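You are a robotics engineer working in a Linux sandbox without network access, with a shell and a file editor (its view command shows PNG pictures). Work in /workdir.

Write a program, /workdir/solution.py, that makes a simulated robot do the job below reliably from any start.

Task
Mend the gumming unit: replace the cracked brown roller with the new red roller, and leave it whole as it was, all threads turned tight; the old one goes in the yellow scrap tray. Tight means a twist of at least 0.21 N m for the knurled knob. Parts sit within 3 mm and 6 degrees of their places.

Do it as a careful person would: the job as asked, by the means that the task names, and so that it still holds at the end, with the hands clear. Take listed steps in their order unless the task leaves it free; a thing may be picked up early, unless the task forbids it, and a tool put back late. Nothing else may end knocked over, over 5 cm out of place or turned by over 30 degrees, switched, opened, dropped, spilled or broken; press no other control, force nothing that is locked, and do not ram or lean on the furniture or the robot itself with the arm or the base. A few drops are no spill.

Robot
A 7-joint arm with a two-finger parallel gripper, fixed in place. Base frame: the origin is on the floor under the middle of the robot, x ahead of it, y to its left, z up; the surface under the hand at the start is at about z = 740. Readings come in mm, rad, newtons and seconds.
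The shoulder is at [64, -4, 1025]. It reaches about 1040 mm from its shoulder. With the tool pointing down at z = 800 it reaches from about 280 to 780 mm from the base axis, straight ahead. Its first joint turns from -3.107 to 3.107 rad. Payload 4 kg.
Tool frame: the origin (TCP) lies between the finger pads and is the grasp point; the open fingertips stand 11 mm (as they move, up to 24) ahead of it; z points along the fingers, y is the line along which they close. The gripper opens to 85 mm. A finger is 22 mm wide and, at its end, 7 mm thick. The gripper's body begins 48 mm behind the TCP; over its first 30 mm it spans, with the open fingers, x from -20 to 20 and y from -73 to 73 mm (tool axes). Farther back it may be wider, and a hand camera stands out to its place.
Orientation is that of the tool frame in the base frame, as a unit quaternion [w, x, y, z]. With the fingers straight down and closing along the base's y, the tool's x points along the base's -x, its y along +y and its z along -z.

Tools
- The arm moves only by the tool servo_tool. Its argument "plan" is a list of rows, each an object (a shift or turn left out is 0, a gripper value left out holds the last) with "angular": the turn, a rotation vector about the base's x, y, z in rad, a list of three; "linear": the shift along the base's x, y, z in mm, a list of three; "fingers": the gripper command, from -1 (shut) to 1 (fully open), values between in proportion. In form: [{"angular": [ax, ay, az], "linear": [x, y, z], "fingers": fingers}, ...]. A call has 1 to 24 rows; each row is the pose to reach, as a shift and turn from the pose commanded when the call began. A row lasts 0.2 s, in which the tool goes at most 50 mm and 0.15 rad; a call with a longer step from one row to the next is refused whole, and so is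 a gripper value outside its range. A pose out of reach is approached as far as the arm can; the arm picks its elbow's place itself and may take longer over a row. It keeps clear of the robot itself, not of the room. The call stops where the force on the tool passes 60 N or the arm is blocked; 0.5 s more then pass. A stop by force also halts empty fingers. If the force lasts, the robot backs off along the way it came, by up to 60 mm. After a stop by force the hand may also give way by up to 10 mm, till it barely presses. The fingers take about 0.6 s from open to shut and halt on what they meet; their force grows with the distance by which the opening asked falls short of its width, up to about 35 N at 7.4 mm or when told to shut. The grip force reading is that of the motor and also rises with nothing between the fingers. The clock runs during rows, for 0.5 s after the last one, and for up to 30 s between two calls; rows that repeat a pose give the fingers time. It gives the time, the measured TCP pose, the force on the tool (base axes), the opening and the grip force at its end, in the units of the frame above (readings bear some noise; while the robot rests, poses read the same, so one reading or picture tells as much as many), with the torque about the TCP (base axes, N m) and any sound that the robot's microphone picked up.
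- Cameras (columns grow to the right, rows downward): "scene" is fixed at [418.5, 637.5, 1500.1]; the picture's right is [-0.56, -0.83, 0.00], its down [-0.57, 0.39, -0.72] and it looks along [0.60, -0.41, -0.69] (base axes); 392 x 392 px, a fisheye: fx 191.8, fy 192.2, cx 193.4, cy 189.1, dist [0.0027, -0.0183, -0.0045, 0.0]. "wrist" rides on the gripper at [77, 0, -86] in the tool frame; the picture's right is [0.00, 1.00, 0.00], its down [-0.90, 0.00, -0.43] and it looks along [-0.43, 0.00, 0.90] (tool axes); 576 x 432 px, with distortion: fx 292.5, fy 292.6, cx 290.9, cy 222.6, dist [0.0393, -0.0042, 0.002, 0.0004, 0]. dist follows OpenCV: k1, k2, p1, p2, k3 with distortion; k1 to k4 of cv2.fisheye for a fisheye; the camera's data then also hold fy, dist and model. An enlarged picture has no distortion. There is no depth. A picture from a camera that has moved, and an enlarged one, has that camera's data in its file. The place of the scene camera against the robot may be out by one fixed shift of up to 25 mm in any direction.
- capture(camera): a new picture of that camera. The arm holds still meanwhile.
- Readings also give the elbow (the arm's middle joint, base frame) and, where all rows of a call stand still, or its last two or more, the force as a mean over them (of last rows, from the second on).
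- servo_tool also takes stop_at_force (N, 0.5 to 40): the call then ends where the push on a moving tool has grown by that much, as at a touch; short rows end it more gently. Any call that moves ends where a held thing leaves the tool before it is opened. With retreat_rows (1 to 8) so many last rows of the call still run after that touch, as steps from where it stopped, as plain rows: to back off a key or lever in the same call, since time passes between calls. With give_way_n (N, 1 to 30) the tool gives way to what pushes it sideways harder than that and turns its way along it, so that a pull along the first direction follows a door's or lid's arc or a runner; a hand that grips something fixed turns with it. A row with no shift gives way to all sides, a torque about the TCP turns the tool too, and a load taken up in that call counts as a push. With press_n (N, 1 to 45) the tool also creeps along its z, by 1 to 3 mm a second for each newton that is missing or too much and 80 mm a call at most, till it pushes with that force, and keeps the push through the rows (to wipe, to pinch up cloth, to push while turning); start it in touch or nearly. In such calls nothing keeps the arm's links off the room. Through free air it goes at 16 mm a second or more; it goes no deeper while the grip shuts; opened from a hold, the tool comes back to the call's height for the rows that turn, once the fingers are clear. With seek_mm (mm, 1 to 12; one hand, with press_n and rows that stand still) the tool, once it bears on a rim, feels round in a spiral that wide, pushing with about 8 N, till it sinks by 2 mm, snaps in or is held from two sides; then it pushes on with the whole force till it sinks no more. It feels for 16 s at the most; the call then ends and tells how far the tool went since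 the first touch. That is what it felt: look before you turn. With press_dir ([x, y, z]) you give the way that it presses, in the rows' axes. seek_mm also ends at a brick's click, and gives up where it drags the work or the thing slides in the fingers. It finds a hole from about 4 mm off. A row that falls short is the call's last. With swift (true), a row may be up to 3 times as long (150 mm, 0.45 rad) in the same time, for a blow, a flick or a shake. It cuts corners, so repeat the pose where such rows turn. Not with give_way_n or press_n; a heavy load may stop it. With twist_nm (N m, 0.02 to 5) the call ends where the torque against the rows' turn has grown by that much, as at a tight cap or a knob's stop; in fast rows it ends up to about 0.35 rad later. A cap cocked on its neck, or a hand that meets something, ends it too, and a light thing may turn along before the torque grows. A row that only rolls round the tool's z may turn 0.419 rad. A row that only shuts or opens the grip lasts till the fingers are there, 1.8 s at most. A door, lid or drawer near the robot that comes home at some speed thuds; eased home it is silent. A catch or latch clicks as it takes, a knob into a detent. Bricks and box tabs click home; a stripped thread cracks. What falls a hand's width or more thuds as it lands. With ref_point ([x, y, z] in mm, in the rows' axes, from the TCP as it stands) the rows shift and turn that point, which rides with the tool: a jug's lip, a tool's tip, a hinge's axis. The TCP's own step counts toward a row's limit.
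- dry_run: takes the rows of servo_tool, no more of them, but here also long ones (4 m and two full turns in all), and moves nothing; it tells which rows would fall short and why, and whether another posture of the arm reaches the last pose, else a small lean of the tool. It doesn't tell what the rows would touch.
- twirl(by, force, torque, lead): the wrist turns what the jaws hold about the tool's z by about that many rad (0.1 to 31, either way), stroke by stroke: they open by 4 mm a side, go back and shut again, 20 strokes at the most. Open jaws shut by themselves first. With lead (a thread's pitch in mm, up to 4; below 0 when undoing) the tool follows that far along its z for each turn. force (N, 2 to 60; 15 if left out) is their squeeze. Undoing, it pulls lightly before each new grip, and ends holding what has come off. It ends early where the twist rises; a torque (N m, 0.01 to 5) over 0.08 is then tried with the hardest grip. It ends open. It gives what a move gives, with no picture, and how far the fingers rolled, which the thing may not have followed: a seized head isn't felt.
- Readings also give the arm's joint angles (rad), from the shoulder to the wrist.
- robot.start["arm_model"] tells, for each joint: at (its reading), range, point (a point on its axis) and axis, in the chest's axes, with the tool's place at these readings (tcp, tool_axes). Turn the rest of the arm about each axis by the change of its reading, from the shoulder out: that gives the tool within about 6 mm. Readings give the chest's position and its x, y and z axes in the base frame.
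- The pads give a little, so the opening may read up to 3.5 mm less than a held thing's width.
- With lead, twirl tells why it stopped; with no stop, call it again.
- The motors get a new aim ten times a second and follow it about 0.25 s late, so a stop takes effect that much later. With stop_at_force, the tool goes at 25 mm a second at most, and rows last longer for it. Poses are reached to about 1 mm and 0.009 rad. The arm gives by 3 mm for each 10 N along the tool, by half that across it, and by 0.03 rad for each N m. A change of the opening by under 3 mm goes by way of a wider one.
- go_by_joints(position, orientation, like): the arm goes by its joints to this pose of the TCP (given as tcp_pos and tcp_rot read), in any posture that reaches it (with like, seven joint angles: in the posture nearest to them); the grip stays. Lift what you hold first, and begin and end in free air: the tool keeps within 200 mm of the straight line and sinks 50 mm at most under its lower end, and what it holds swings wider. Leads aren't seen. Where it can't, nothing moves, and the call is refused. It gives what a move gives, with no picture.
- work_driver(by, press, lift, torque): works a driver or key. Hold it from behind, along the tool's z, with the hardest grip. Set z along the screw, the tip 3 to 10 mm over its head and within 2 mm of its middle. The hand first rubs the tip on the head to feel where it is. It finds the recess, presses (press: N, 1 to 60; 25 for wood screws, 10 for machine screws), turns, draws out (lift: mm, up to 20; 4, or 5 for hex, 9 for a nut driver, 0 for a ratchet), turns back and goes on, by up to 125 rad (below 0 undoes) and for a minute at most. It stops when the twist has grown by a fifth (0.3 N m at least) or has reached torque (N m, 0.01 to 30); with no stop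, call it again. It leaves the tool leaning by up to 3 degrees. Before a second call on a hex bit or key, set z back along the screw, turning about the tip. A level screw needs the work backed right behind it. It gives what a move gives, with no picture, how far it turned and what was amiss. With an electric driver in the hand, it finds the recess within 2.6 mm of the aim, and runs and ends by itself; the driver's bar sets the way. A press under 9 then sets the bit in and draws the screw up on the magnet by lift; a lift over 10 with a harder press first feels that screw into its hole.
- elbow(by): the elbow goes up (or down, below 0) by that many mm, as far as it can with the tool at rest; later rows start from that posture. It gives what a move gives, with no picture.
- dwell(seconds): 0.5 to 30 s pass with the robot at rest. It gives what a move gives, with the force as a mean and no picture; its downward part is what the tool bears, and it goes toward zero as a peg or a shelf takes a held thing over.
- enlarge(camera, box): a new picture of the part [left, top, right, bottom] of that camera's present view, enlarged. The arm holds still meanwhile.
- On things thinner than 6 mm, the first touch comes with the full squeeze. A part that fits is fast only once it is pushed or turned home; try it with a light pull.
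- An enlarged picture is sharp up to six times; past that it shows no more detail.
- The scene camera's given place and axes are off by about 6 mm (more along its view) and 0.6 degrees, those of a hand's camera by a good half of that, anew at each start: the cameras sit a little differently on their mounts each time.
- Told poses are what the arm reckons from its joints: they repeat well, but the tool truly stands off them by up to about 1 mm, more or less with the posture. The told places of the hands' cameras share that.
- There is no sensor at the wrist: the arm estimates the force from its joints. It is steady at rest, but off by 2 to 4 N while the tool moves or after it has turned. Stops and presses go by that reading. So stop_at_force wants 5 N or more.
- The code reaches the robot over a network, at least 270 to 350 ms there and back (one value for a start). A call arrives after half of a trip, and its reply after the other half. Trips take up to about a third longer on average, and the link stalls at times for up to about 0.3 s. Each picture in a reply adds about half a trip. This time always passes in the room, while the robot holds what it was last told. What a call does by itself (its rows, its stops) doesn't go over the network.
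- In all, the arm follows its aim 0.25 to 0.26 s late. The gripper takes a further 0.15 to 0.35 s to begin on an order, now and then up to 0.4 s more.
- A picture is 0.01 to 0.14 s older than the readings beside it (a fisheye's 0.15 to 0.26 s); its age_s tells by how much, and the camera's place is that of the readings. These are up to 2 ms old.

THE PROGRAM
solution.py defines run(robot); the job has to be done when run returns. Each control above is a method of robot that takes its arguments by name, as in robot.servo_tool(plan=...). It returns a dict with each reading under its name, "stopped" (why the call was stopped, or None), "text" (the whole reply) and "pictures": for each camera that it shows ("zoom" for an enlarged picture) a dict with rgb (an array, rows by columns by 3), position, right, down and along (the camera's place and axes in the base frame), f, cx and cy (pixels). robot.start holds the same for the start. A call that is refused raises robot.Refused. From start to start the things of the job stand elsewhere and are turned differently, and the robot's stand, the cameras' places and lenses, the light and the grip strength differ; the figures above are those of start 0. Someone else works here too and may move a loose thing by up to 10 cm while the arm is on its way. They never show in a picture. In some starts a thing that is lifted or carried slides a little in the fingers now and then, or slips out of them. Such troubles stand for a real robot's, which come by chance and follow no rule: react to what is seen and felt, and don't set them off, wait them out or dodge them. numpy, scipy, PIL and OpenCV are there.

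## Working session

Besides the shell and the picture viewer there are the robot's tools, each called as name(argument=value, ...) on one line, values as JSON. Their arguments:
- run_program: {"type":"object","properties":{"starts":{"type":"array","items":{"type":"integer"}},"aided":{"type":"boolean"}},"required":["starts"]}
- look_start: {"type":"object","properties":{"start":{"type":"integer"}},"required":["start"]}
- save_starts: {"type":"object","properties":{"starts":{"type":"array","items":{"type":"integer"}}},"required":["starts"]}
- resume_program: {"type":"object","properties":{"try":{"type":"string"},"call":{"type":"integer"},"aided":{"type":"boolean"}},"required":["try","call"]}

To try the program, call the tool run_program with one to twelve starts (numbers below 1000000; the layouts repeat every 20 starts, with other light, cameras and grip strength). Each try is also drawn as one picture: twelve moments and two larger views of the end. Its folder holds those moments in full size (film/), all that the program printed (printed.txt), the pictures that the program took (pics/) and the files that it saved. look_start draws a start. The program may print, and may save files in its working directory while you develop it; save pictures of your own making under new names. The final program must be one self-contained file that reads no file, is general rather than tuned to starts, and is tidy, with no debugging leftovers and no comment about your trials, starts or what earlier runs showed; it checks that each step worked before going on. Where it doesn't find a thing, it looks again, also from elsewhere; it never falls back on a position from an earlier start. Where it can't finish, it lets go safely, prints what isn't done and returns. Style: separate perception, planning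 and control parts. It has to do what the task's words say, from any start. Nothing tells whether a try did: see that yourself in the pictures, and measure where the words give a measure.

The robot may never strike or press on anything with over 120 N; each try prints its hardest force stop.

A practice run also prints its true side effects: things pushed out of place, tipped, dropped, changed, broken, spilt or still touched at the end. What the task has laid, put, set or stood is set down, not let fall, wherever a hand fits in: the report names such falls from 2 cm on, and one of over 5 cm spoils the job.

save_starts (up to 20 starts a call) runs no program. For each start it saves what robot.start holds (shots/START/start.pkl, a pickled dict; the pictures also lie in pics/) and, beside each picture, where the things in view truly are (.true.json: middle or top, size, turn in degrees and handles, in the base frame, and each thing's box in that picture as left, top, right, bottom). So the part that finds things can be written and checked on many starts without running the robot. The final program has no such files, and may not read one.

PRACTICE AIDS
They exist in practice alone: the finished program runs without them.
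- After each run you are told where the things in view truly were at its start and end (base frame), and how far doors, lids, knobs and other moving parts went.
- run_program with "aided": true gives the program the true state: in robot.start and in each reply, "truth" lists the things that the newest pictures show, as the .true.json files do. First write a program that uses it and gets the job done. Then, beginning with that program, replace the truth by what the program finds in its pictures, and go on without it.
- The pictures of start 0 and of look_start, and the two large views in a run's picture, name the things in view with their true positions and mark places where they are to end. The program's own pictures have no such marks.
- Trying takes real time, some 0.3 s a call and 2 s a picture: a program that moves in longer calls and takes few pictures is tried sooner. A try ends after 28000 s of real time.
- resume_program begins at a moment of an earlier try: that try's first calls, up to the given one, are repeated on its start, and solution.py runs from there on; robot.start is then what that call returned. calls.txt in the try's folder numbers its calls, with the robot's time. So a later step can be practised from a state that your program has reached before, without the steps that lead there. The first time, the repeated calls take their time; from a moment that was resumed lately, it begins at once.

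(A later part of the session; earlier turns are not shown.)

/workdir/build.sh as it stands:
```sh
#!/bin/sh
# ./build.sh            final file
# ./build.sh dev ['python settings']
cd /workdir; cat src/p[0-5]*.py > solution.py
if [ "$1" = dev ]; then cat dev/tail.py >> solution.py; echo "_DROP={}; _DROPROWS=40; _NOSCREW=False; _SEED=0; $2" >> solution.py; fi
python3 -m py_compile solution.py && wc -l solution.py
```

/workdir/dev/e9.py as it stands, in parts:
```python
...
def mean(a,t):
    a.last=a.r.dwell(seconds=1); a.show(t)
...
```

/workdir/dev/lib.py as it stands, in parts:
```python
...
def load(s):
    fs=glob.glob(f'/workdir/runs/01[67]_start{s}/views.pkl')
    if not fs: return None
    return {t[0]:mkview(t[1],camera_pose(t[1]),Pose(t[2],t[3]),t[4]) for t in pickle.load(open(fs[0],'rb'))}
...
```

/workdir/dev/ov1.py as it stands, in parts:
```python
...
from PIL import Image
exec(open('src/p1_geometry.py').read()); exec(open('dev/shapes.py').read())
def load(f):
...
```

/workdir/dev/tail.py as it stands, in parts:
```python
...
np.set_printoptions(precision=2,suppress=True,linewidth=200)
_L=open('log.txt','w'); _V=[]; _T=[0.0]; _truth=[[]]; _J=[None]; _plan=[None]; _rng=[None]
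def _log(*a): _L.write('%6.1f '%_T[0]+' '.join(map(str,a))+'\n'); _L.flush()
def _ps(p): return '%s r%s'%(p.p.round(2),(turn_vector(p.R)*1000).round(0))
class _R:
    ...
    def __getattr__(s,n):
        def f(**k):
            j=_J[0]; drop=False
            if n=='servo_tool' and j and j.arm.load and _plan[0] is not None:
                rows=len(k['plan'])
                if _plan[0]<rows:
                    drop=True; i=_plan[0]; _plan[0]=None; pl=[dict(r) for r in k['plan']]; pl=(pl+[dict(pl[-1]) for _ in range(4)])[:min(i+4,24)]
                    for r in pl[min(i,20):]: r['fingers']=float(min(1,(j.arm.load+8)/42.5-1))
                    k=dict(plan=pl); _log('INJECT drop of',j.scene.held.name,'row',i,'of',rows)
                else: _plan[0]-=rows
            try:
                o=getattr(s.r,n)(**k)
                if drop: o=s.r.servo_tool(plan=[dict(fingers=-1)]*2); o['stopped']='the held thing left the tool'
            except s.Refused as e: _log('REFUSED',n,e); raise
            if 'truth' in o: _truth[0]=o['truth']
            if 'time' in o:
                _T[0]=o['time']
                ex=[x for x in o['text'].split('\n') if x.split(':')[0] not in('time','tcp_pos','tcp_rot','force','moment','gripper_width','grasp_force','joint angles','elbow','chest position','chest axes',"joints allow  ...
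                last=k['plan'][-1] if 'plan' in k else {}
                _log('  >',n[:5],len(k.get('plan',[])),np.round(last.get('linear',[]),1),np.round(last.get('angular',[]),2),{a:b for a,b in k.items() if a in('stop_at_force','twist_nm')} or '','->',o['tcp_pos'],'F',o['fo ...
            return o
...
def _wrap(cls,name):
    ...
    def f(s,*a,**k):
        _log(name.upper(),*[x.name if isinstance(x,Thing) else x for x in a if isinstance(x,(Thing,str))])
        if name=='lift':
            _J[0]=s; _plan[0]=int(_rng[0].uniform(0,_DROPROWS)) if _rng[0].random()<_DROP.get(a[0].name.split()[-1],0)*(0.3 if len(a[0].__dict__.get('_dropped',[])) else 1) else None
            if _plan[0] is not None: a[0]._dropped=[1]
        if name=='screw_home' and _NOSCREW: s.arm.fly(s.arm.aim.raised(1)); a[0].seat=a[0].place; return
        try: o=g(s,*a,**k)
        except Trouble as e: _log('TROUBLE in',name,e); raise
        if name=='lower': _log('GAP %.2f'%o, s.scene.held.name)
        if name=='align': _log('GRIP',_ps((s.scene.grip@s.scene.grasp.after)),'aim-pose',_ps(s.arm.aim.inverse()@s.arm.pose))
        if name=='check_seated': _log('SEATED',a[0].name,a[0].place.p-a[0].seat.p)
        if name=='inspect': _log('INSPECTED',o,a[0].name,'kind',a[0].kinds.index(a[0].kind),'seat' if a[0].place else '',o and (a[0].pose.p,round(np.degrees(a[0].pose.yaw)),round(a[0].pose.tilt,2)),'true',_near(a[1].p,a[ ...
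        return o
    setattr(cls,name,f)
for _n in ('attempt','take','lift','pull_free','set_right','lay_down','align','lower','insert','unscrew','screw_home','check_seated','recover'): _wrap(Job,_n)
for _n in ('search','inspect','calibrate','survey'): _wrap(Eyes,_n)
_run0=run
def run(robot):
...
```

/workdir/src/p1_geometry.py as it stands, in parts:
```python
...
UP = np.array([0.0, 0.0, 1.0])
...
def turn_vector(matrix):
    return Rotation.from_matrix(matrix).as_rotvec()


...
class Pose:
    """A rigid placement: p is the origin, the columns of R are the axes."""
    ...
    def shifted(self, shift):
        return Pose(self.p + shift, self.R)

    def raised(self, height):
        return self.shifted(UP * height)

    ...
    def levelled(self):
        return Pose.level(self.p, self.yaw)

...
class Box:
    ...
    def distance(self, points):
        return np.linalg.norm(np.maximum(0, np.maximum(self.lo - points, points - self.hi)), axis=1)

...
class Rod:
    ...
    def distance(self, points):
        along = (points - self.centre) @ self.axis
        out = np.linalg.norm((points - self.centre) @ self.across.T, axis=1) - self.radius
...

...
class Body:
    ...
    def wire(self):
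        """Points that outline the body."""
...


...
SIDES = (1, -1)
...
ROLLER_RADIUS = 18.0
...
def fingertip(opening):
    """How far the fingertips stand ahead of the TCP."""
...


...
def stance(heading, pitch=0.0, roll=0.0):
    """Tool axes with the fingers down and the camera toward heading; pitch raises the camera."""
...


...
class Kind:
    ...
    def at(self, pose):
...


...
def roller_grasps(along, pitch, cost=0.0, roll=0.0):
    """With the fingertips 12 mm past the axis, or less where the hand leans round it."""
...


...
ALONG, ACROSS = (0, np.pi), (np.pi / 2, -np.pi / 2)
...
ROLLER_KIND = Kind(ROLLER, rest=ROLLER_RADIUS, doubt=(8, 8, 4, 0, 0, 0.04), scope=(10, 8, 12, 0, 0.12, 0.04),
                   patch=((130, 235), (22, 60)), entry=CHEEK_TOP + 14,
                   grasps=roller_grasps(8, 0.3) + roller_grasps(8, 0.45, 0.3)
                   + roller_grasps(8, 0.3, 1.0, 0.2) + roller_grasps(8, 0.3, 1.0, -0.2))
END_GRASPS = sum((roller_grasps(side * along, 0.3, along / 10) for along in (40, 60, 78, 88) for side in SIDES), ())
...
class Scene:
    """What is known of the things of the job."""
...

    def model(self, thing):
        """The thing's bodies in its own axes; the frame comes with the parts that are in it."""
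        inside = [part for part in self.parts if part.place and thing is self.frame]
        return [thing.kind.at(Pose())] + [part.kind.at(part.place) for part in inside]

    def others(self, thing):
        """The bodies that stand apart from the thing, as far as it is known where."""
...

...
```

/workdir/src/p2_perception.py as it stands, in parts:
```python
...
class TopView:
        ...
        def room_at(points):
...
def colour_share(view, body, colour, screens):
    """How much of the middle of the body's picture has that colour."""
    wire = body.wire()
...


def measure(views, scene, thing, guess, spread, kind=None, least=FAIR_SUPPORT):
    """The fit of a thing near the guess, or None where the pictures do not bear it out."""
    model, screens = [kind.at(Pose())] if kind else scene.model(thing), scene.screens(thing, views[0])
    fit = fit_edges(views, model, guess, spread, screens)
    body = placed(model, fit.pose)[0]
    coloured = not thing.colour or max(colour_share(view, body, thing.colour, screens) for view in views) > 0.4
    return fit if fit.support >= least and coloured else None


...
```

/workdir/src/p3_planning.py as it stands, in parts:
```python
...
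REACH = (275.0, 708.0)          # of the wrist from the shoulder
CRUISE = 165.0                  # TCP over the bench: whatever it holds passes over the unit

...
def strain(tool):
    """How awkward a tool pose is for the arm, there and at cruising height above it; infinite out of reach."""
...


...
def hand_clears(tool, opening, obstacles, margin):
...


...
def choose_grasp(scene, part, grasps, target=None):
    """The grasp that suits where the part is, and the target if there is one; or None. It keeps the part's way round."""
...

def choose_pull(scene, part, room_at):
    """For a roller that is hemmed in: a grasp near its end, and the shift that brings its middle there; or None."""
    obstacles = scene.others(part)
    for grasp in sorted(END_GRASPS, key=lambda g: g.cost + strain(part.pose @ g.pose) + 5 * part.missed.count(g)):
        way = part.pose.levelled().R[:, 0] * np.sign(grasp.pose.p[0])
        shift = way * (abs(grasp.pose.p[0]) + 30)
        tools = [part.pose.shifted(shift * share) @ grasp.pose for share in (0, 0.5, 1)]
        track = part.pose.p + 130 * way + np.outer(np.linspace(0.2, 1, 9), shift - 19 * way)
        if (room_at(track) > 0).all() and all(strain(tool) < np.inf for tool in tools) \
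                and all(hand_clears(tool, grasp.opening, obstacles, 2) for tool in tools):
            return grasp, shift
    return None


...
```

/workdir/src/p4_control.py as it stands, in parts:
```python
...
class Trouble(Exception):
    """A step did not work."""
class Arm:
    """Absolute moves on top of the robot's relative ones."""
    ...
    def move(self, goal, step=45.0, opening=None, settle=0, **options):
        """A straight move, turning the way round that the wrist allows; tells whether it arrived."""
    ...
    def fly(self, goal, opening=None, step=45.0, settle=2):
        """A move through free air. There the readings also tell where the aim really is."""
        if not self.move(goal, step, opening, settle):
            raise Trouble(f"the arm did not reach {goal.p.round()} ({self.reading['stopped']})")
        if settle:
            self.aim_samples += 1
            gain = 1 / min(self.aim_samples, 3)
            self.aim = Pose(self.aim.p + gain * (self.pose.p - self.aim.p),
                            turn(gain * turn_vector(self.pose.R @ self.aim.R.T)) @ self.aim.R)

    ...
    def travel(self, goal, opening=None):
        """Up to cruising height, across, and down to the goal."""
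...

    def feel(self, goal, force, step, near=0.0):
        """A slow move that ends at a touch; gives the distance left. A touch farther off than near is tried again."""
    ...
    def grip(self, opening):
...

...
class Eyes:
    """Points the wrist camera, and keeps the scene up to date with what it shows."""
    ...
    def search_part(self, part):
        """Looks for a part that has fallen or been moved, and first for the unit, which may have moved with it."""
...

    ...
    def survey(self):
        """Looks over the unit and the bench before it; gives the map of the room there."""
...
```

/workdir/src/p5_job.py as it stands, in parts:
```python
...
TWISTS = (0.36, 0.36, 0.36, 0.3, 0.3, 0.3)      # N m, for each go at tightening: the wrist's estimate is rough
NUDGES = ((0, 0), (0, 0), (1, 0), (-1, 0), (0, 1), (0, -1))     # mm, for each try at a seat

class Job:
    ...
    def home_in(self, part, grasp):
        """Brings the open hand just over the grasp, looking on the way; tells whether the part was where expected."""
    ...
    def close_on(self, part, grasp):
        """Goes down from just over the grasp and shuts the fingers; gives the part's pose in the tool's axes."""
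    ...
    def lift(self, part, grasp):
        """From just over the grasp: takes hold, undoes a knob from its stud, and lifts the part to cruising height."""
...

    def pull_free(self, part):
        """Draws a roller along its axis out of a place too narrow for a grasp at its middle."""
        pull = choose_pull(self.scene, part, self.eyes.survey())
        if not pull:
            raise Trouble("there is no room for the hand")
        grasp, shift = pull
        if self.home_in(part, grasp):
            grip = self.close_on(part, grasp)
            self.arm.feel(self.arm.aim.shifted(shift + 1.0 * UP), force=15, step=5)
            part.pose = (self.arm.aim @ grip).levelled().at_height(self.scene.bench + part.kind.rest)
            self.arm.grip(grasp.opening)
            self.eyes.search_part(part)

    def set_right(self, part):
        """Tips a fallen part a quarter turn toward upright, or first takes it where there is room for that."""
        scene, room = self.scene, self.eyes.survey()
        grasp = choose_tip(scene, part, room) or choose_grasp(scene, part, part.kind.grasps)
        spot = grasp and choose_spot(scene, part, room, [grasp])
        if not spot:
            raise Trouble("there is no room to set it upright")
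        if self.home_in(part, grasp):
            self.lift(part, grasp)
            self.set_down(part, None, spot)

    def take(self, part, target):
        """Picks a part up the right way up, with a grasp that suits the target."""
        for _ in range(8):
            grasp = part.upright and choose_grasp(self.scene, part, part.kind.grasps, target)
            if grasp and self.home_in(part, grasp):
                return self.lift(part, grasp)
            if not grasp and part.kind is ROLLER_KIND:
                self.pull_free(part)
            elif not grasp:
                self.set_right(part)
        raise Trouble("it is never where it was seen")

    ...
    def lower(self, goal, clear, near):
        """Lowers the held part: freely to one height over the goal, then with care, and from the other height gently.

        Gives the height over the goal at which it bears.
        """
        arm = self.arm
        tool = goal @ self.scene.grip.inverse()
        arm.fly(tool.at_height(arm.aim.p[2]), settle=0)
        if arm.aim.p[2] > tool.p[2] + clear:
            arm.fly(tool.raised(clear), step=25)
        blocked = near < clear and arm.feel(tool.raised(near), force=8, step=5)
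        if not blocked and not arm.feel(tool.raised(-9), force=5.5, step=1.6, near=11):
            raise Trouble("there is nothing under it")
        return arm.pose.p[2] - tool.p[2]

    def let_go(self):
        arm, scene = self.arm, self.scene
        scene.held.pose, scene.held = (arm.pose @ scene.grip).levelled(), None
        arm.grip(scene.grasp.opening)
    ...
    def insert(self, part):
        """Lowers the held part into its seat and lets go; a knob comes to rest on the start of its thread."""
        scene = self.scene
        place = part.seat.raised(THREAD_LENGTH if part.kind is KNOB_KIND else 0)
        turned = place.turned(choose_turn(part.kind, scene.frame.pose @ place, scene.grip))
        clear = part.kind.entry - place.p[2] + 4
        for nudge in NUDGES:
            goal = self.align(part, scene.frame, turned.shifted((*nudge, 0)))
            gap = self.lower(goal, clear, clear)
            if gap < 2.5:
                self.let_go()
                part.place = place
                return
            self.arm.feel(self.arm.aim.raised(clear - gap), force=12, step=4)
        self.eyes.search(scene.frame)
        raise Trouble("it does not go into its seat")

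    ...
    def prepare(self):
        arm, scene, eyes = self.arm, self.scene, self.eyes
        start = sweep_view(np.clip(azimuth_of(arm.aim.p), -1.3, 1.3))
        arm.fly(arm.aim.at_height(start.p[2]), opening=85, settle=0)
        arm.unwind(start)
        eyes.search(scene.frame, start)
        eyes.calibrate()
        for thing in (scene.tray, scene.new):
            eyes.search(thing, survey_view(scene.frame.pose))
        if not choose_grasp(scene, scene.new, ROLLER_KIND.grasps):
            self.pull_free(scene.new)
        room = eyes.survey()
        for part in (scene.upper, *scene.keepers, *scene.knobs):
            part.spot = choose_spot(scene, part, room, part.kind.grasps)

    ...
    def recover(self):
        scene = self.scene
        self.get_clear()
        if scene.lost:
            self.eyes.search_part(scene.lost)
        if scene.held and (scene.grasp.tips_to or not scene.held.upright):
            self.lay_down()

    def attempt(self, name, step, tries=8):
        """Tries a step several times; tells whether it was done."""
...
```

```bash
cd /workdir && python3 - <<'E'
def sub(p,a,b,n=1):
    s=open(p).read(); assert s.count(a)>=1,(p,a); open(p,'w').write(s.replace(a,b) if n==0 else s.replace(a,b,n))
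sub('src/p2_perception.py','''    coloured = not thing.colour or max(colour_share(view, body, thing.colour, screens) for view in views) > 0.4
''','''    coloured = thing not in scene.parts or max(colour_share(view, body, thing.colour, screens) for view in views) > 0.4
''')
sub('src/p1_geometry.py','''grasps=roller_grasps(8, 0.3) + roller_grasps(8, 0.45, 0.3)
                   + roller_grasps(8, 0.3, 1.0, 0.2) + roller_grasps(8, 0.3, 1.0, -0.2))''','''grasps=roller_grasps(4, 0.3) + roller_grasps(4, 0.45, 0.3)
                   + roller_grasps(4, 0.3, 1.0, 0.2) + roller_grasps(4, 0.3, 1.0, -0.2))''')
sub('src/p1_geometry.py','''    def model(self, thing):''','''    def has_slid(self):
        """Whether the held part sits much otherwise in the fingers than it was taken."""
        change = self.grip @ self.grasp.after
        return np.linalg.norm(change.p) > 5 or np.linalg.norm(turn_vector(change.R)) > 0.2

    def model(self, thing):''')
sub('src/p3_planning.py','''def choose_pull(''','''def choose_roll(scene, part, room_at):
    """For a roller that lies beside something: the shut hand's pose on top of it, and the way to roll it; or None."""
    pose, obstacles = part.pose.levelled(), scene.others(part)
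    top = pose.p + UP * (ROLLER_RADIUS + fingertip(0))
    tool = min((Pose(top, stance(pose.yaw + heading)) for heading in ACROSS), key=strain)
    if pose.p[2] > scene.bench + ROLLER_RADIUS + 4 or strain(tool) == np.inf or not hand_clears(tool, 0, obstacles, 2):
        return None
    options = []
    for side in SIDES:
        way = side * pose.R[:, 1]
        room = room_at(pose([(x, side * 65, 0) for x in range(-100, 101, 25)]))
        outline = part.kind.at(pose.shifted(2 * ROLL_STEP * way)).wire()
        if (room > 0).mean() > 0.7 and all(body.distance(outline).min() > 5 for body in obstacles):
            options.append((room.mean(), way))
    return (tool, max(options, key=lambda option: option[0])[1]) if options else None


def choose_pull(''')
sub('src/p3_planning.py','''CRUISE = 165.0 ''','''ROLL_STEP = 16.0                # how far a fingertip can roll a roller in one go
CRUISE = 165.0 ''')
sub('src/p4_control.py','''        if not self.move(goal, step, opening, settle):
            raise''','''        if not self.move(goal, step, opening, settle) and (self.reading["stopped"] or not self.move(goal, step, opening, 2)):
            raise''')
s=open('src/p5_job.py').read()
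old=s[s.index('    def pull_free'):s.index('    def set_right')]
new='''    def roll_clear(self, part, tool, way):
        """Rolls a roller over the bench under the shut fingertips."""
        arm = self.arm
        tool = tool.shifted(-way * ROLL_STEP / 2)
        arm.travel(tool.raised(15), 0)
        for _ in range(2):
            arm.fly(tool.raised(8), settle=0)
            if not arm.feel(tool.raised(-6), force=6, step=1.6, near=10):
                break
            arm.fly(arm.aim.raised(-2), settle=0)
            arm.feel(arm.aim.shifted(2 * ROLL_STEP * way), force=15, step=4)
            arm.fly(arm.aim.raised(10), settle=0)
            tool = tool.shifted(ROLL_STEP * way)

    def pull_clear(self, part, grasp, shift):
        """Draws a roller along its axis by one end."""
        if self.home_in(part, grasp):
            self.close_on(part, grasp)
            self.arm.feel(self.arm.aim.shifted(shift + 1.0 * UP), force=15, step=5)
            self.arm.grip(grasp.opening)

    def make_room(self, part):
        """Gets a roller out of a place too narrow for a grasp at its middle."""
        room = self.eyes.survey()
        for choose, clear in ((choose_roll, self.roll_clear), (choose_pull, self.pull_clear)):
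            plan = choose(self.scene, part, room)
            if plan:
                clear(part, *plan)
                part.missed.clear()
                return self.eyes.search_part(part)
        part.missed.clear()
        raise Trouble("there is no room for the hand")

'''
s=s.replace(old,new)
s=s.replace('''            grasp = part.upright and choose_grasp(self.scene, part, part.kind.grasps, target)
            if grasp and self.home_in(part, grasp):
                return self.lift(part, grasp)
            if not grasp and part.kind is ROLLER_KIND:
                self.pull_free(part)
            elif not grasp:
                self.set_right(part)
''','''            grasp = part.upright and choose_grasp(self.scene, part, part.kind.grasps, target)
            if part.kind is ROLLER_KIND and (not grasp or len(part.missed) > 1):
                self.make_room(part)
            elif not grasp:
                self.set_right(part)
            elif self.home_in(part, grasp):
                return self.lift(part, grasp)
''')
s=s.replace("self.pull_free(scene.new)","self.make_room(scene.new)")
s=s.replace('''        blocked = near < clear and arm.feel(tool.raised(near), force=8, step=5)
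        if not blocked and not arm.feel(tool.raised(-9), force=5.5, step=1.6, near=11):
            raise Trouble("there is nothing under it")
        return arm.pose.p[2] - tool.p[2]
''','''        blocked = near < clear and arm.feel(tool.raised(near), force=8, step=5)
        for force in () if blocked else (5.5, 11):
            if not arm.feel(tool.raised(-9), force=force, step=1.6, near=np.inf):
                raise Trouble("there is nothing under it")
            if arm.pose.p[2] < tool.p[2] + SEATED_GAP:
                break
        return arm.pose.p[2] - tool.p[2]
''')
s=s.replace('''            gap = self.lower(goal, clear, clear)
            if gap < 2.5:''','''            if scene.has_slid():
                raise Trouble("it has slid in the fingers")
            gap = self.lower(goal, clear, clear)
            if gap < SEATED_GAP:''')
s=s.replace('''NUDGES = (''','''SEATED_GAP = 2.5                                # mm over its goal at which a part that bears counts as home
NUDGES = (''')
s=s.replace("(scene.grasp.tips_to or not scene.held.upright)","(scene.grasp.tips_to or not scene.held.upright or scene.has_slid())")
open('src/p5_job.py','w').write(s)

t=open('dev/tail.py').read()
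t=t.replace("'pull_free'","'make_room','roll_clear','pull_clear'")
t=t.replace("            j=_J[0]; drop=False\n","            j=_J[0]; drop=False; _N[0]+=1\n")
t=t.replace("if drop: o=s.r","if drop: _N[0]+=1; o=s.r")
t=t.replace("_rng=[None]\n","_rng=[None]; _N=[0]; _S={}; _step=[0]\n",1)
t=t.replace("        if name=='lift':\n","        if name=='attempt': _step[0]=a[0]\n        if name in('attempt','recover'): _S[_N[0]]=_dump(s,name=='recover'); _log('STATE',_N[0])\n        if name=='lift':\n")
t=t[:t.index("_run0=run")]+'''def _dump(j,rec):
    sc,e,P=j.scene,j.eyes,lambda p:p and (p.p,p.R)
    T=[sc.frame,sc.tray,*sc.parts]; I=lambda t:T.index(t) if t else None
    G=[g for k in sc.held.kinds for g in k.grasps+k.tips] if sc.held else []
    return dict(step=_step[0],rec=rec,things=[(t.kinds.index(t.kind),P(t.place),P(t.pose),P(t.spot),P(t.seat)) for t in T],bench=sc.bench,held=I(sc.held),lost=I(sc.lost),grip=P(sc.grip),grasp=G.index(sc.grasp) if G else None,
        eyes=(e.focal,e.centre,P(e.told_mount),P(e.mount_error)),aim=P(j.arm.aim),load=j.arm.load,reading={k:v for k,v in j.arm.reading.items() if k not in('pictures','truth','arm_model')})
def _resume(robot,d):
    j=Job.__new__(Job); robot.start=d['reading']; j.arm,j.scene=Arm(robot),Scene(); j.eyes=e=Eyes.__new__(Eyes); sc=j.scene; P=lambda p:p and Pose(*p)
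    T=[sc.frame,sc.tray,*sc.parts]; I=lambda i:None if i is None else T[i]
    for t,(k,*ps) in zip(T,d['things']): t.kind=t.kinds[k]; t.place,t.pose,t.spot,t.seat=map(P,ps)
    sc.bench,sc.held,sc.lost,sc.grip=d['bench'],I(d['held']),I(d['lost']),P(d['grip'])
    if sc.held: sc.grasp=[g for k in sc.held.kinds for g in k.grasps+k.tips][d['grasp']]
    e.arm,e.scene,e.just_found=j.arm,sc,None; e.focal,e.centre=d['eyes'][:2]; e.told_mount,e.mount_error=map(P,d['eyes'][2:]); j.arm.aim,j.arm.load=P(d['aim']),d['load']
    steps=j.steps(); steps=steps[[n for n,_ in steps].index(d['step']):][:_STEPS]
    if d['rec']: _step[0]=d['step']; j.attempt(d['step'],j.recover)
    while steps and j.attempt(*steps[0]): steps.pop(0)
    j.attempt('withdraw',j.withdraw,tries=2); print('left:',[n for n,_ in steps])
_run0=run; _RESUME=None; _STEPS=99
def run(robot):
    _rng[0]=np.random.default_rng(int(abs(sum(robot.start.get('tcp_pos',[0]))*10))+_SEED)
    try:
        if _RESUME:
            import base64; _N[0],d=_pk.loads(base64.b64decode(_RESUME)); _resume(_R(robot),d)
        else: _run0(_R(robot))
    except Exception: _log(_tb.format_exc()); raise
    finally: _pk.dump(_V,open('views.pkl','wb')); _pk.dump(_S,open('states.pkl','wb'))
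'''
open('dev/tail.py','w').write(t)
open('dev/res.py','w').write('''# usage: res.py RUN call ['settings']
import sys,pickle,base64,os
os.system('/workdir/build.sh dev "%s"'%(sys.argv[3] if len(sys.argv)>3 else ''))
n=int(sys.argv[2]); S=pickle.load(open('/workdir/runs/%s/states.pkl'%sys.argv[1],'rb'))
open('/workdir/solution.py','a').write('_RESUME=%r\\n'%base64.b64encode(pickle.dumps((n,S[n])))); print(S[n]['step'],S[n]['rec'],S[n]['reading']['time'])
''')
E
./build.sh dev "_DROP={'knob':0.4,'keeper':0.4,'roller':0.6}; _NOSCREW=True; _SEED=1; _DROPROWS=26"; tail -3 runs/021_start2/calls.txt; grep -c . runs/021_start2/calls.txt; grep -n "feel(self.arm.aim.raised(clear" solution.py
```

```text
1706 solution.py
437 1158.2 s enlarge
438 1160.0 s servo_tool
439 1161.5 s servo_tool
439
1417:            self.arm.feel(self.arm.aim.raised(clear - gap), force=12, step=4)
```

run_program(starts=[1,6,7,9,11,12,14,15], aided=true)

```text
start 1: the program ran to its end; ended at 1189 s after 424 calls; force stops 0; side effects: gr upper on the floor; picture: runs/023_start1/film.png
truly, at the start (base frame, mm): red roller middle [638.0, -426.0, 767.0], turned 12.0 degrees; blue roller middle [680.0, -90.0, 814.0], turned -90.0 degrees; bearing keeper middle [680.0, 15.0, 833.0], turned -90.0 degrees; bearing keeper middle [680.0, -195.0, 833.0], turned -90.0 degrees; knurled knob middle [653.0, 15.0, 849.0], turned -90.0 degrees; knurled knob middle [653.0, -195.0, 849.0], turned -90.0 degrees; cracked brown roller middle [680.0, -90.0, 778.0], turned -90.0 degrees; scrap top [740.0, 250.0, 744.0], turned -90.0 degrees
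truly, at the end (base frame, mm): red roller middle [678.0, -89.0, 778.0], turned 90.0 degrees; blue roller middle [230.0, -159.0, 18.0], turned -108.0 degrees; bearing keeper middle [529.0, 70.0, 747.0], turned -76.0 degrees; bearing keeper middle [570.0, -268.0, 747.0], turned -89.0 degrees; knurled knob middle [454.0, 28.0, 749.0], turned -14.0 degrees; knurled knob middle [460.0, -228.0, 749.0], turned 65.0 degrees; cracked brown roller middle [739.0, 250.0, 762.0], turned 180.0 degrees; scrap top [740.0, 250.0, 744.0], turned -90.0 degrees; bench scale tare button middle [119.0, 377.0, 919.0], slid to -0.0 (shut 0.0, open 2.0); bench scale middle [60.0, 460.0, 909.0], turned 3.0 degrees; rubber stamp middle [-140.0, 380.0, 939.0], turned 12.0 degrees
truly, parts that move: bench scale tare button slides from 0 (shut) to 2 (open) mm: -0 at the start, -0 to -0 on the way, -0 at the end
take off the left keeper: it slipped out of the fingers
take off the right keeper: it slipped out of the fingers
take off the blue roller: it slipped out of the fingers
put the brown roller in the scrap tray: it slipped out of the fingers
fit the red roller: it slipped out of the fingers
fit the red roller: it slipped out of the fingers
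fit the blue roller: it slipped out of the fingers
fit the blue roller: the blue roller is nowhere to be seen
fit the blue roller: the blue roller is nowhere to be seen
fit the blue roller: the blue roller is nowhere to be seen
fit the blue roller: the blue roller is nowhere to be seen
fit the blue roller: the blue roller is nowhere to be seen
fit the blue roller: the blue roller is nowhere to be seen
fit the blue roller: the blue roller is nowhere to be seen
Not done: fit the blue roller; fit the right keeper; fit the left keeper; fit the right knob; fit the left knob; see that the brown roller is still in the scrap tray

start 6: the program ran to its end; ended at 950 s after 373 calls; force stops 0; side effects: none; picture: runs/023_start6/film.png
truly, at the start (base frame, mm): red roller middle [555.0, -181.0, 767.0], turned 13.0 degrees; blue roller middle [580.0, 110.0, 814.0], turned -90.0 degrees; bearing keeper middle [580.0, 215.0, 833.0], turned -90.0 degrees; bearing keeper middle [580.0, 5.0, 833.0], turned -90.0 degrees; knurled knob middle [553.0, 215.0, 849.0], turned -90.0 degrees; knurled knob middle [553.0, 5.0, 849.0], turned -90.0 degrees; cracked brown roller middle [580.0, 110.0, 778.0], turned -90.0 degrees; scrap top [640.0, 450.0, 744.0], turned -90.0 degrees; roller frame middle [580.0, 110.0, 796.0], turned -90.0 degrees
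truly, at the end (base frame, mm): red roller middle [581.0, 110.0, 778.0], turned 90.0 degrees; blue roller middle [580.0, 110.0, 814.0], turned -90.0 degrees; bearing keeper middle [580.0, 215.0, 833.0], turned -90.0 degrees; bearing keeper middle [580.0, 5.0, 833.0], turned -90.0 degrees; knurled knob middle [553.0, 215.0, 855.0], turned -24.0 degrees; knurled knob middle [553.0, 5.0, 855.0], turned -80.0 degrees; cracked brown roller middle [640.0, 449.0, 762.0], turned 0.0 degrees; scrap top [639.0, 450.0, 744.0], turned -90.0 degrees; yellow scrap tray middle [639.0, 450.0, 755.0], turned -90.0 degrees; roller frame middle [580.0, 110.0, 796.0], turned -90.0 degrees; roller leaflet middle [836.0, 96.0, 873.0], turned -87.0 degrees
take off the right knob: it slipped out of the fingers
take off the left keeper: it slipped out of the fingers
take off the right keeper: it slipped out of the fingers
put the brown roller in the scrap tray: it slipped out of the fingers
The unit is mended.

start 7: the program ran to its end; ended at 1752 s after 535 calls; force stops 0; side effects: none; picture: runs/023_start7/film.png
truly, at the start (base frame, mm): red roller middle [526.0, -358.0, 764.0], turned -65.0 degrees; blue roller middle [530.0, -90.0, 814.0], turned -90.0 degrees; bearing keeper middle [530.0, 15.0, 833.0], turned -90.0 degrees; bearing keeper middle [530.0, -195.0, 833.0], turned -90.0 degrees; knurled knob middle [503.0, 15.0, 849.0], turned -90.0 degrees; knurled knob middle [503.0, -195.0, 849.0], turned -90.0 degrees; cracked brown roller middle [530.0, -90.0, 778.0], turned -90.0 degrees; scrap top [590.0, 250.0, 744.0], turned -90.0 degrees; roller frame middle [530.0, -90.0, 796.0], turned -90.0 degrees; roller leaflet middle [834.0, -33.0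, 873.0], turned -88.0 degrees
truly, at the end (base frame, mm): red roller middle [526.0, -358.0, 764.0], turned -65.0 degrees; blue roller middle [529.0, -90.0, 814.0], turned -90.0 degrees; bearing keeper middle [528.0, 15.0, 833.0], turned -90.0 degrees; bearing keeper middle [530.0, -195.0, 833.0], turned -90.0 degrees; knurled knob middle [577.0, 132.0, 753.0], turned -65.0 degrees; knurled knob middle [503.0, -195.0, 849.0], turned -90.0 degrees; cracked brown roller middle [529.0, -90.0, 778.0], turned -90.0 degrees; scrap top [590.0, 250.0, 744.0], turned -90.0 degrees; yellow scrap tray middle [590.0, 250.0, 755.0], turned -90.0 degrees
find the unit, the red roller and the tray: the views of the unit do not agree
find the unit, the red roller and the tray: the views of the unit do not agree
find the unit, the red roller and the tray: the views of the unit do not agree
find the unit, the red roller and the tray: the views of the unit do not agree
take off the left knob: it slipped out of the fingers
take off the left knob: the left knob is nowhere to be seen
take off the left knob: the left knob is nowhere to be seen
take off the left knob: the left knob is nowhere to be seen
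take off the left knob: the arm did not reach [248. 426. 922.] (None)
take off the left knob: the arm did not reach [248. 425. 922.] (None)
take off the left knob: the arm did not reach [248. 425. 922.] (None)
take off the left knob: the arm did not reach [247. 425. 922.] (None)
Not done: take off the left knob; take off the right knob; take off the left keeper; take off the right keeper; take off the blue roller; put the brown roller in the scrap tray; fit the red roller; fit the blue roller; fit the right keeper; fit the left keeper; fit the right knob; fit the left knob; see that the brown roller is still in the scrap tray

start 9: the program ran to its end; ended at 1253 s after 432 calls; force stops 0; side effects: none; picture: runs/023_start9/film.png
truly, at the start (base frame, mm): red roller middle [609.0, -268.0, 764.0], turned 78.0 degrees; blue roller middle [630.0, 10.0, 814.0], turned -90.0 degrees; bearing keeper middle [630.0, 115.0, 833.0], turned -90.0 degrees; bearing keeper middle [630.0, -95.0, 833.0], turned -90.0 degrees; knurled knob middle [603.0, 115.0, 849.0], turned -90.0 degrees; knurled knob middle [603.0, -95.0, 849.0], turned -90.0 degrees; cracked brown roller middle [630.0, 10.0, 778.0], turned -90.0 degrees; scrap top [690.0, 350.0, 744.0], turned -90.0 degrees
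truly, at the end (base frame, mm): red roller middle [609.0, -268.0, 764.0], turned 78.0 degrees; blue roller middle [637.0, 93.0, 834.0], turned -60.0 degrees; bearing keeper middle [479.0, 170.0, 747.0], turned -90.0 degrees; bearing keeper middle [510.0, -171.0, 747.0], turned 0.0 degrees; knurled knob middle [419.0, 120.0, 749.0], turned -94.0 degrees; knurled knob middle [482.0, -49.0, 749.0], turned 19.0 degrees; cracked brown roller middle [630.0, 10.0, 778.0], turned -90.0 degrees; scrap top [690.0, 350.0, 744.0], turned -90.0 degrees
truly, parts that move: bench scale tare button slides from 0 (shut) to 2 (open) mm: -0 at the start, -0 to -0 on the way, -0 at the end
take off the right knob: it slipped out of the fingers
take off the blue roller: it slipped out of the fingers
take off the blue roller: the blue roller is nowhere to be seen
take off the blue roller: the blue roller is nowhere to be seen
take off the blue roller: the blue roller is nowhere to be seen
take off the blue roller: the blue roller is nowhere to be seen
take off the blue roller: the blue roller is nowhere to be seen
take off the blue roller: the blue roller is nowhere to be seen
take off the blue roller: the blue roller is nowhere to be seen
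Not done: take off the blue roller; put the brown roller in the scrap tray; fit the red roller; fit the blue roller; fit the right keeper; fit the left keeper; fit the right knob; fit the left knob; see that the brown roller is still in the scrap tray

start 11: the program ran to its end; ended at 606 s after 206 calls; force stops 0; side effects: none; picture: runs/023_start11/film.png
truly, at the start (base frame, mm): red roller middle [582.0, -449.0, 767.0], turned -5.0 degrees; blue roller middle [630.0, -140.0, 814.0], turned -90.0 degrees; bearing keeper middle [630.0, -35.0, 833.0], turned -90.0 degrees; bearing keeper middle [630.0, -245.0, 833.0], turned -90.0 degrees; knurled knob middle [603.0, -35.0, 849.0], turned -90.0 degrees; knurled knob middle [603.0, -245.0, 849.0], turned -90.0 degrees; cracked brown roller middle [630.0, -140.0, 778.0], turned -90.0 degrees; scrap top [690.0, 200.0, 744.0], turned -90.0 degrees; roller cradle middle [585.0, -419.0, 755.0], turned -5.0 degrees; roller frame middle [630.0, -140.0, 796.0], turned -90.0 degrees; punch die middle [580.0, -590.0, 750.0], turned 90.0 degrees
truly, at the end (base frame, mm): red roller middle [582.0, -449.0, 767.0], turned -5.0 degrees; blue roller middle [630.0, -140.0, 814.0], turned -90.0 degrees; bearing keeper middle [499.0, 20.0, 747.0], turned -90.0 degrees; bearing keeper middle [539.0, -280.0, 748.0], turned -127.0 degrees; knurled knob middle [419.0, -10.0, 749.0], turned -81.0 degrees; knurled knob middle [418.0, -250.0, 749.0], turned 34.0 degrees; cracked brown roller middle [630.0, -140.0, 778.0], turned -90.0 degrees; scrap top [690.0, 200.0, 744.0], turned -90.0 degrees; roller frame middle [630.0, -140.0, 796.0], turned -90.0 degrees; roller cradle middle [585.0, -419.0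, 755.0], turned -5.0 degrees; roller leaflet middle [905.0, -268.0, 873.0], turned -85.0 degrees
take off the right keeper: it slipped out of the fingers
take off the right keeper: there is no room to set it upright
take off the right keeper: there is no room to set it upright
take off the right keeper: there is no room to set it upright
take off the right keeper: there is no room to set it upright
take off the right keeper: there is no room to set it upright
take off the right keeper: there is no room to set it upright
take off the right keeper: there is no room to set it upright
Not done: take off the right keeper; take off the blue roller; put the brown roller in the scrap tray; fit the red roller; fit the blue roller; fit the right keeper; fit the left keeper; fit the right knob; fit the left knob; see that the brown roller is still in the scrap tray

start 12: the program ran to its end; ended at 724 s after 280 calls; force stops 0; side effects: none; picture: runs/023_start12/film.png
truly, at the start (base frame, mm): red roller middle [575.0, -381.0, 764.0], turned -18.0 degrees; blue roller middle [530.0, -140.0, 814.0], turned -90.0 degrees; bearing keeper middle [530.0, -35.0, 833.0], turned -90.0 degrees; bearing keeper middle [530.0, -245.0, 833.0], turned -90.0 degrees; knurled knob middle [503.0, -35.0, 849.0], turned -90.0 degrees; knurled knob middle [503.0, -245.0, 849.0], turned -90.0 degrees; cracked brown roller middle [530.0, -140.0, 778.0], turned -90.0 degrees; scrap top [590.0, 200.0, 744.0], turned -90.0 degrees; yellow scrap tray middle [590.0, 200.0, 755.0], turned -90.0 degrees; roller frame middle [530.0, -140.0, 796.0], turned -90.0 degrees
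truly, at the end (base frame, mm): red roller middle [575.0, -381.0, 764.0], turned -18.0 degrees; blue roller middle [493.0, -141.0, 799.0], turned -69.0 degrees; bearing keeper middle [380.0, 20.0, 747.0], turned -90.0 degrees; bearing keeper middle [380.0, -301.0, 747.0], turned -90.0 degrees; knurled knob middle [380.0, 80.0, 749.0], turned -97.0 degrees; knurled knob middle [312.0, -251.0, 749.0], turned -64.0 degrees; cracked brown roller middle [530.0, -140.0, 778.0], turned -90.0 degrees; scrap top [590.0, 200.0, 744.0], turned -90.0 degrees; roller frame middle [530.0, -140.0, 796.0], turned -90.0 degrees; roller cradle middle [588.0, -404.0, 755.0], turned 10.0 degrees
truly, parts that move: bench scale tare button slides from 0 (shut) to 2 (open) mm: -0 at the start, -0 to -0 on the way, -0 at the end
take off the blue roller: it slipped out of the fingers
take off the blue roller: the blue roller is nowhere to be seen
take off the blue roller: there is no room for the hand
take off the blue roller: there is no room for the hand
take off the blue roller: there is no room for the hand
take off the blue roller: there is no room for the hand
take off the blue roller: there is no room for the hand
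take off the blue roller: there is no room for the hand
Not done: take off the blue roller; put the brown roller in the scrap tray; fit the red roller; fit the blue roller; fit the right keeper; fit the left keeper; fit the right knob; fit the left knob; see that the brown roller is still in the scrap tray

start 14: the program ran to its end; ended at 3801 s after 1208 calls; force stops 0; side effects: none; picture: runs/023_start14/film.png
truly, at the start (base frame, mm): red roller middle [604.0, -345.0, 767.0], turned 12.0 degrees; blue roller middle [580.0, -40.0, 814.0], turned -90.0 degrees; bearing keeper middle [580.0, 65.0, 833.0], turned -90.0 degrees; bearing keeper middle [580.0, -145.0, 833.0], turned -90.0 degrees; knurled knob middle [553.0, 65.0, 849.0], turned -90.0 degrees; knurled knob middle [553.0, -145.0, 849.0], turned -90.0 degrees; cracked brown roller middle [580.0, -40.0, 778.0], turned -90.0 degrees; scrap top [640.0, 300.0, 744.0], turned -90.0 degrees; roller frame middle [580.0, -40.0, 796.0], turned -90.0 degrees; yellow scrap tray middle [640.0, 300.0, 755.0], turned -90.0 degrees; roller leaflet middle [795.0, 8.0, 873.0], turned -89.0 degrees
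truly, at the end (base frame, mm): red roller middle [580.0, -41.0, 778.0], turned 90.0 degrees; blue roller middle [580.0, -40.0, 814.0], turned -90.0 degrees; bearing keeper middle [580.0, 65.0, 833.0], turned -89.0 degrees; bearing keeper middle [580.0, -145.0, 833.0], turned -90.0 degrees; knurled knob middle [493.0, 94.0, 751.0], turned -163.0 degrees; knurled knob middle [553.0, -145.0, 855.0], turned -74.0 degrees; cracked brown roller middle [640.0, 300.0, 762.0], turned 0.0 degrees; scrap top [640.0, 300.0, 744.0], turned -90.0 degrees; bench scale tare button middle [19.0, 427.0, 919.0], slid to -0.0 (shut 0.0, open 2.0); bench scale middle [-40.0, 510.0, 909.0], turned 3.0 degrees; rubber stamp middle [-240.0, 430.0, 939.0], turned 12.0 degrees
truly, parts that move: bench scale tare button slides from 0 (shut) to 2 (open) mm: -0 at the start, -0 to -0 on the way, -0 at the end
take off the left knob: it slipped out of the fingers
take off the left keeper: it slipped out of the fingers
take off the right keeper: it slipped out of the fingers
take off the blue roller: it slipped out of the fingers
put the brown roller in the scrap tray: it slipped out of the fingers
fit the right keeper: it slipped out of the fingers
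fit the left keeper: it slipped out of the fingers
fit the left knob: the arm did not reach [ 186.  453. 1160.] (None)
fit the left knob: the arm did not reach [ 186.  453. 1160.] (None)
fit the left knob: the arm did not reach [ 186.  453. 1160.] (None)
fit the left knob: the arm did not reach [ 186.  453. 1160.] (None)
fit the left knob: the arm did not reach [ 186.  453. 1160.] (None)
fit the left knob: the left knob is nowhere to be seen
fit the left knob: the left knob is nowhere to be seen
fit the left knob: the left knob is nowhere to be seen
Not done: fit the left knob; see that the brown roller is still in the scrap tray

start 15: the program ran to its end; ended at 2425 s after 745 calls; force stops 0; side effects: none; picture: runs/023_start15/film.png
truly, at the start (base frame, mm): red roller middle [564.0, -411.0, 764.0], turned -99.0 degrees; blue roller middle [530.0, -140.0, 814.0], turned -90.0 degrees; bearing keeper middle [530.0, -35.0, 833.0], turned -90.0 degrees; bearing keeper middle [530.0, -245.0, 833.0], turned -90.0 degrees; knurled knob middle [503.0, -35.0, 849.0], turned -90.0 degrees; knurled knob middle [503.0, -245.0, 849.0], turned -90.0 degrees; cracked brown roller middle [530.0, -140.0, 778.0], turned -90.0 degrees; scrap top [590.0, 200.0, 744.0], turned -90.0 degrees; roller frame middle [530.0, -140.0, 796.0], turned -90.0 degrees
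truly, at the end (base frame, mm): red roller middle [564.0, -411.0, 764.0], turned -99.0 degrees; blue roller middle [530.0, -140.0, 814.0], turned -90.0 degrees; bearing keeper middle [530.0, -35.0, 833.0], turned -90.0 degrees; bearing keeper middle [530.0, -245.0, 833.0], turned -90.0 degrees; knurled knob middle [380.0, 80.0, 749.0], turned 82.0 degrees; knurled knob middle [379.0, -259.0, 751.0], turned 96.0 degrees; cracked brown roller middle [530.0, -140.0, 778.0], turned -90.0 degrees; scrap top [590.0, 200.0, 744.0], turned -90.0 degrees; pen middle [-15.0, 771.0, 975.0], turned 118.0 degrees; pen middle [-2.0, 794.0, 975.0], turned -180.0 degrees; pen pot middle [-31.0, 796.0, 949.0], turned 0.0 degrees; bench scale middle [-90.0, 410.0, 909.0], turned 3.0 degrees
take off the left knob: it slipped out of the fingers
take off the right knob: it slipped out of the fingers
take off the right knob: the right knob is nowhere to be seen
take off the right knob: the right knob is nowhere to be seen
take off the right knob: the right knob is nowhere to be seen
take off the right knob: the arm did not reach [ 186.  453. 1160.] (None)
take off the right knob: the right knob is nowhere to be seen
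take off the right knob: the right knob is nowhere to be seen
take off the right knob: the right knob is nowhere to be seen
Not done: take off the right knob; take off the left keeper; take off the right keeper; take off the blue roller; put the brown roller in the scrap tray; fit the red roller; fit the blue roller; fit the right keeper; fit the left keeper; fit the right knob; fit the left knob; see that the brown roller is still in the scrap tray
```

```bash
cd /workdir; for s in 1 6 7 9 11 12 14 15; do echo "== $s"; grep -E "INJECT|INSPECTED True|TROUBLE in (calib|close|lift it do|lower|insert|set_r|make)" runs/023_start$s/log.txt | sed -E 's/array//g; s/np.float64//g' | cut -c1-170 | uniq -f1 | head -24; done
```

```text
== 1
  54.5 INSPECTED True red roller kind 0  (([ 638.64, -424.46,  766.68]), 12, (0.0)) true ([638.0, -426.0, 767.0], 12.0, 0) v9
 368.8 INJECT drop of left keeper row 4 of 6
 373.4 TROUBLE in lower it slipped out of the fingers
 419.2 INSPECTED True left keeper kind 0  (([528.1 ,  70.76, 741.25]), 14, (0.0)) true ([529.0, 70.0, 747.0], -76.0, 0) v25
 443.5 INJECT drop of right keeper row 3 of 8
 447.4 TROUBLE in lower it slipped out of the fingers
 491.4 INSPECTED True right keeper kind 0  (([ 569.73, -267.15,  741.07]), 1, (0.0)) true ([570.0, -268.0, 747.0], -89.0, 0) v32
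 519.8 INJECT drop of blue roller row 2 of 6
 523.8 TROUBLE in lower it slipped out of the fingers
 554.5 INSPECTED True blue roller kind 0  (([533.85, -86.4 , 758.49]), 90, (0.0)) true ([534.0, -87.0, 758.0], -90.0, 8) v40
 573.9 INJECT drop of brown roller row 10 of 18
 610.6 INSPECTED True brown roller kind 0 seat (([677.83, -87.5 , 775.63]), 91, (0.0)) true ([679.0, -89.0, 778.0], -90.0, 1) v47
 671.1 INJECT drop of red roller row 3 of 4
 703.6 INSPECTED True red roller kind 0  (([ 640.13, -421.8 ,  766.94]), 12, (0.0)) true ([640.0, -423.0, 767.0], 12.0, 26) v58
 721.4 INJECT drop of red roller row 11 of 12
 727.3 TROUBLE in insert it slipped out of the fingers
 757.3 INSPECTED True red roller kind 0 seat (([678.1 , -88.18, 778.18]), 90, (0.0)) true ([678.0, -89.0, 778.0], 90.0, 26) v64
 778.5 INJECT drop of blue roller row 0 of 6
 781.8 TROUBLE in insert it slipped out of the fingers
== 6
  52.8 INSPECTED True red roller kind 0  (([ 555.48, -181.26,  768.01]), 13, (0.0)) true ([555.0, -181.0, 767.0], 13.0, 0) v8
 333.6 INJECT drop of right knob row 13 of 20
 375.7 INSPECTED True right knob kind 0  (([440.3 ,  -1.27, 740.8 ]), 46, (0.0)) true ([440.0, -1.0, 749.0], -28.0, 0) v19
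 396.0 INJECT drop of left keeper row 5 of 8
 447.8 INSPECTED True left keeper kind 0 seat (([580.34, 214.75, 827.27]), 0, (0.0)) true ([580.0, 215.0, 833.0], -90.0, 0) v25
 502.4 INJECT drop of right keeper row 4 of 6
 541.7 INSPECTED True right keeper kind 0  (([448.01, -60.44, 740.88]), 0, (0.0)) true ([448.0, -60.0, 747.0], -90.0, 0) v35
 605.1 INJECT drop of brown roller row 0 of 18
 642.3 INSPECTED True brown roller kind 0 seat (([580.22, 111.16, 778.78]), 90, (0.0)) true ([580.0, 111.0, 778.0], -90.0, 63) v47
 946.6 INSPECTED True brown roller kind 0  (([640.17, 449.21, 763.06]), -180, (0.0)) true ([640.0, 449.0, 762.0], 0.0, 64) v81
== 7
  30.5 TROUBLE in calibrate the views of the unit do not agree
 247.7 INSPECTED True red roller kind 0  (([ 523.4 , -358.22,  757.97]), 116, (0.0)) true ([526.0, -358.0, 764.0], -65.0, 0) v32
 384.6 INJECT drop of left knob row 3 of 20
== 9
  52.1 INSPECTED True red roller kind 0  (([ 608.74, -267.97,  763.13]), 78, (0.0)) true ([609.0, -268.0, 764.0], 78.0, 0) v8
 345.1 INJECT drop of right knob row 12 of 22
 386.6 INSPECTED True right knob kind 2  (([482.1 , -49.15, 740.82]), 32, (0.0)) true ([482.0, -49.0, 749.0], 19.0, 180) v19
 492.4 INJECT drop of blue roller row 4 of 14
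== 11
  48.6 INSPECTED True red roller kind 0  (([ 581.61, -449.58,  766.98]), 175, (0.0)) true ([582.0, -449.0, 767.0], -5.0, 0) v8
 467.6 INSPECTED True left keeper kind 0  (([498.85,  19.92, 740.68]), 0, (0.0)) true ([499.0, 20.0, 747.0], -90.0, 0) v32
 486.4 INJECT drop of right keeper row 1 of 6
 574.3 INSPECTED True right keeper kind 1  (([ 538.59, -280.43,  740.75]), 50, (0.0)) true ([539.0, -280.0, 748.0], -127.0, 90) v47
 579.3 TROUBLE in set_right there is no room to set it upright
== 12
  50.2 INSPECTED True red roller kind 0  (([ 574.66, -380.15,  764.62]), 162, (0.0)) true ([575.0, -381.0, 764.0], -18.0, 0) v8
 436.0 INJECT drop of blue roller row 0 of 9
 679.9 INSPECTED True blue roller kind 0  (([ 492.99, -141.56,  798.29]), 110, (0.23)) true ([493.0, -141.0, 799.0], -69.0, 136) v72
 687.2 TROUBLE in make_room there is no room for the hand
== 14
  52.5 INSPECTED True red roller kind 0  (([ 603.41, -345.43,  767.16]), 12, (0.0)) true ([604.0, -345.0, 767.0], 12.0, 0) v8
 186.8 INJECT drop of left knob row 2 of 20
 416.6 INSPECTED True left knob kind 1  (([ 503.45, -366.23,  740.01]), -76, (0.0)) true ([553.0, -145.0, 849.0], -90.0, 0) v46
 586.8 INJECT drop of left keeper row 5 of 8
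 626.9 INSPECTED True left keeper kind 0 seat (([579.66,  64.68, 826.71]), -1, (0.0)) true ([580.0, 65.0, 833.0], -91.0, 0) v56
 680.2 INJECT drop of right keeper row 2 of 6
 721.4 INSPECTED True right keeper kind 0  (([ 451.87, -247.82,  740.85]), 3, (0.0)) true ([452.0, -247.0, 747.0], -88.0, 0) v66
 742.0 INJECT drop of blue roller row 2 of 9
 788.5 INSPECTED True blue roller kind 0  (([547.09, -41.25, 799.53]), 109, (0.24)) true ([547.0, -40.0, 800.0], -72.0, 99) v76
 852.6 INJECT drop of brown roller row 1 of 2
 898.5 INSPECTED True brown roller kind 0 seat (([578.85, -41.72, 775.02]), 91, (0.0)) true ([580.0, -41.0, 778.0], -90.0, 13) v91
1049.1 INJECT drop of right keeper row 0 of 3
1052.4 TROUBLE in lower it slipped out of the fingers
1052.4 TROUBLE in insert it slipped out of the fingers
1093.4 INSPECTED True right keeper kind 0 seat (([ 579.28, -145.11,  827.24]), 0, (0.0)) true ([580.0, -145.0, 833.0], -90.0, 0) v111
1121.0 INJECT drop of left keeper row 5 of 24
1125.3 TROUBLE in lower it slipped out of the fingers
1125.3 TROUBLE in insert it slipped out of the fingers
1169.9 INSPECTED True left keeper kind 0 seat (([579.89,  64.19, 826.92]), 1, (0.0)) true ([580.0, 65.0, 833.0], -89.0, 0) v119
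1508.1 TROUBLE in set_right the arm did not reach [ 186.  453. 1160.] (None)
== 15
  50.2 INSPECTED True red roller kind 0  (([ 564.5 , -409.91,  764.46]), 81, (0.0)) true ([564.0, -411.0, 764.0], -99.0, 0) v8
 180.7 INJECT drop of left knob row 2 of 5
 224.8 INSPECTED True left knob kind 0 seat (([502.05, -34.28, 847.39]), -180, (0.05)) true ([503.0, -35.0, 855.0], 91.0, 0) v15
 395.9 INJECT drop of right knob row 11 of 21
```

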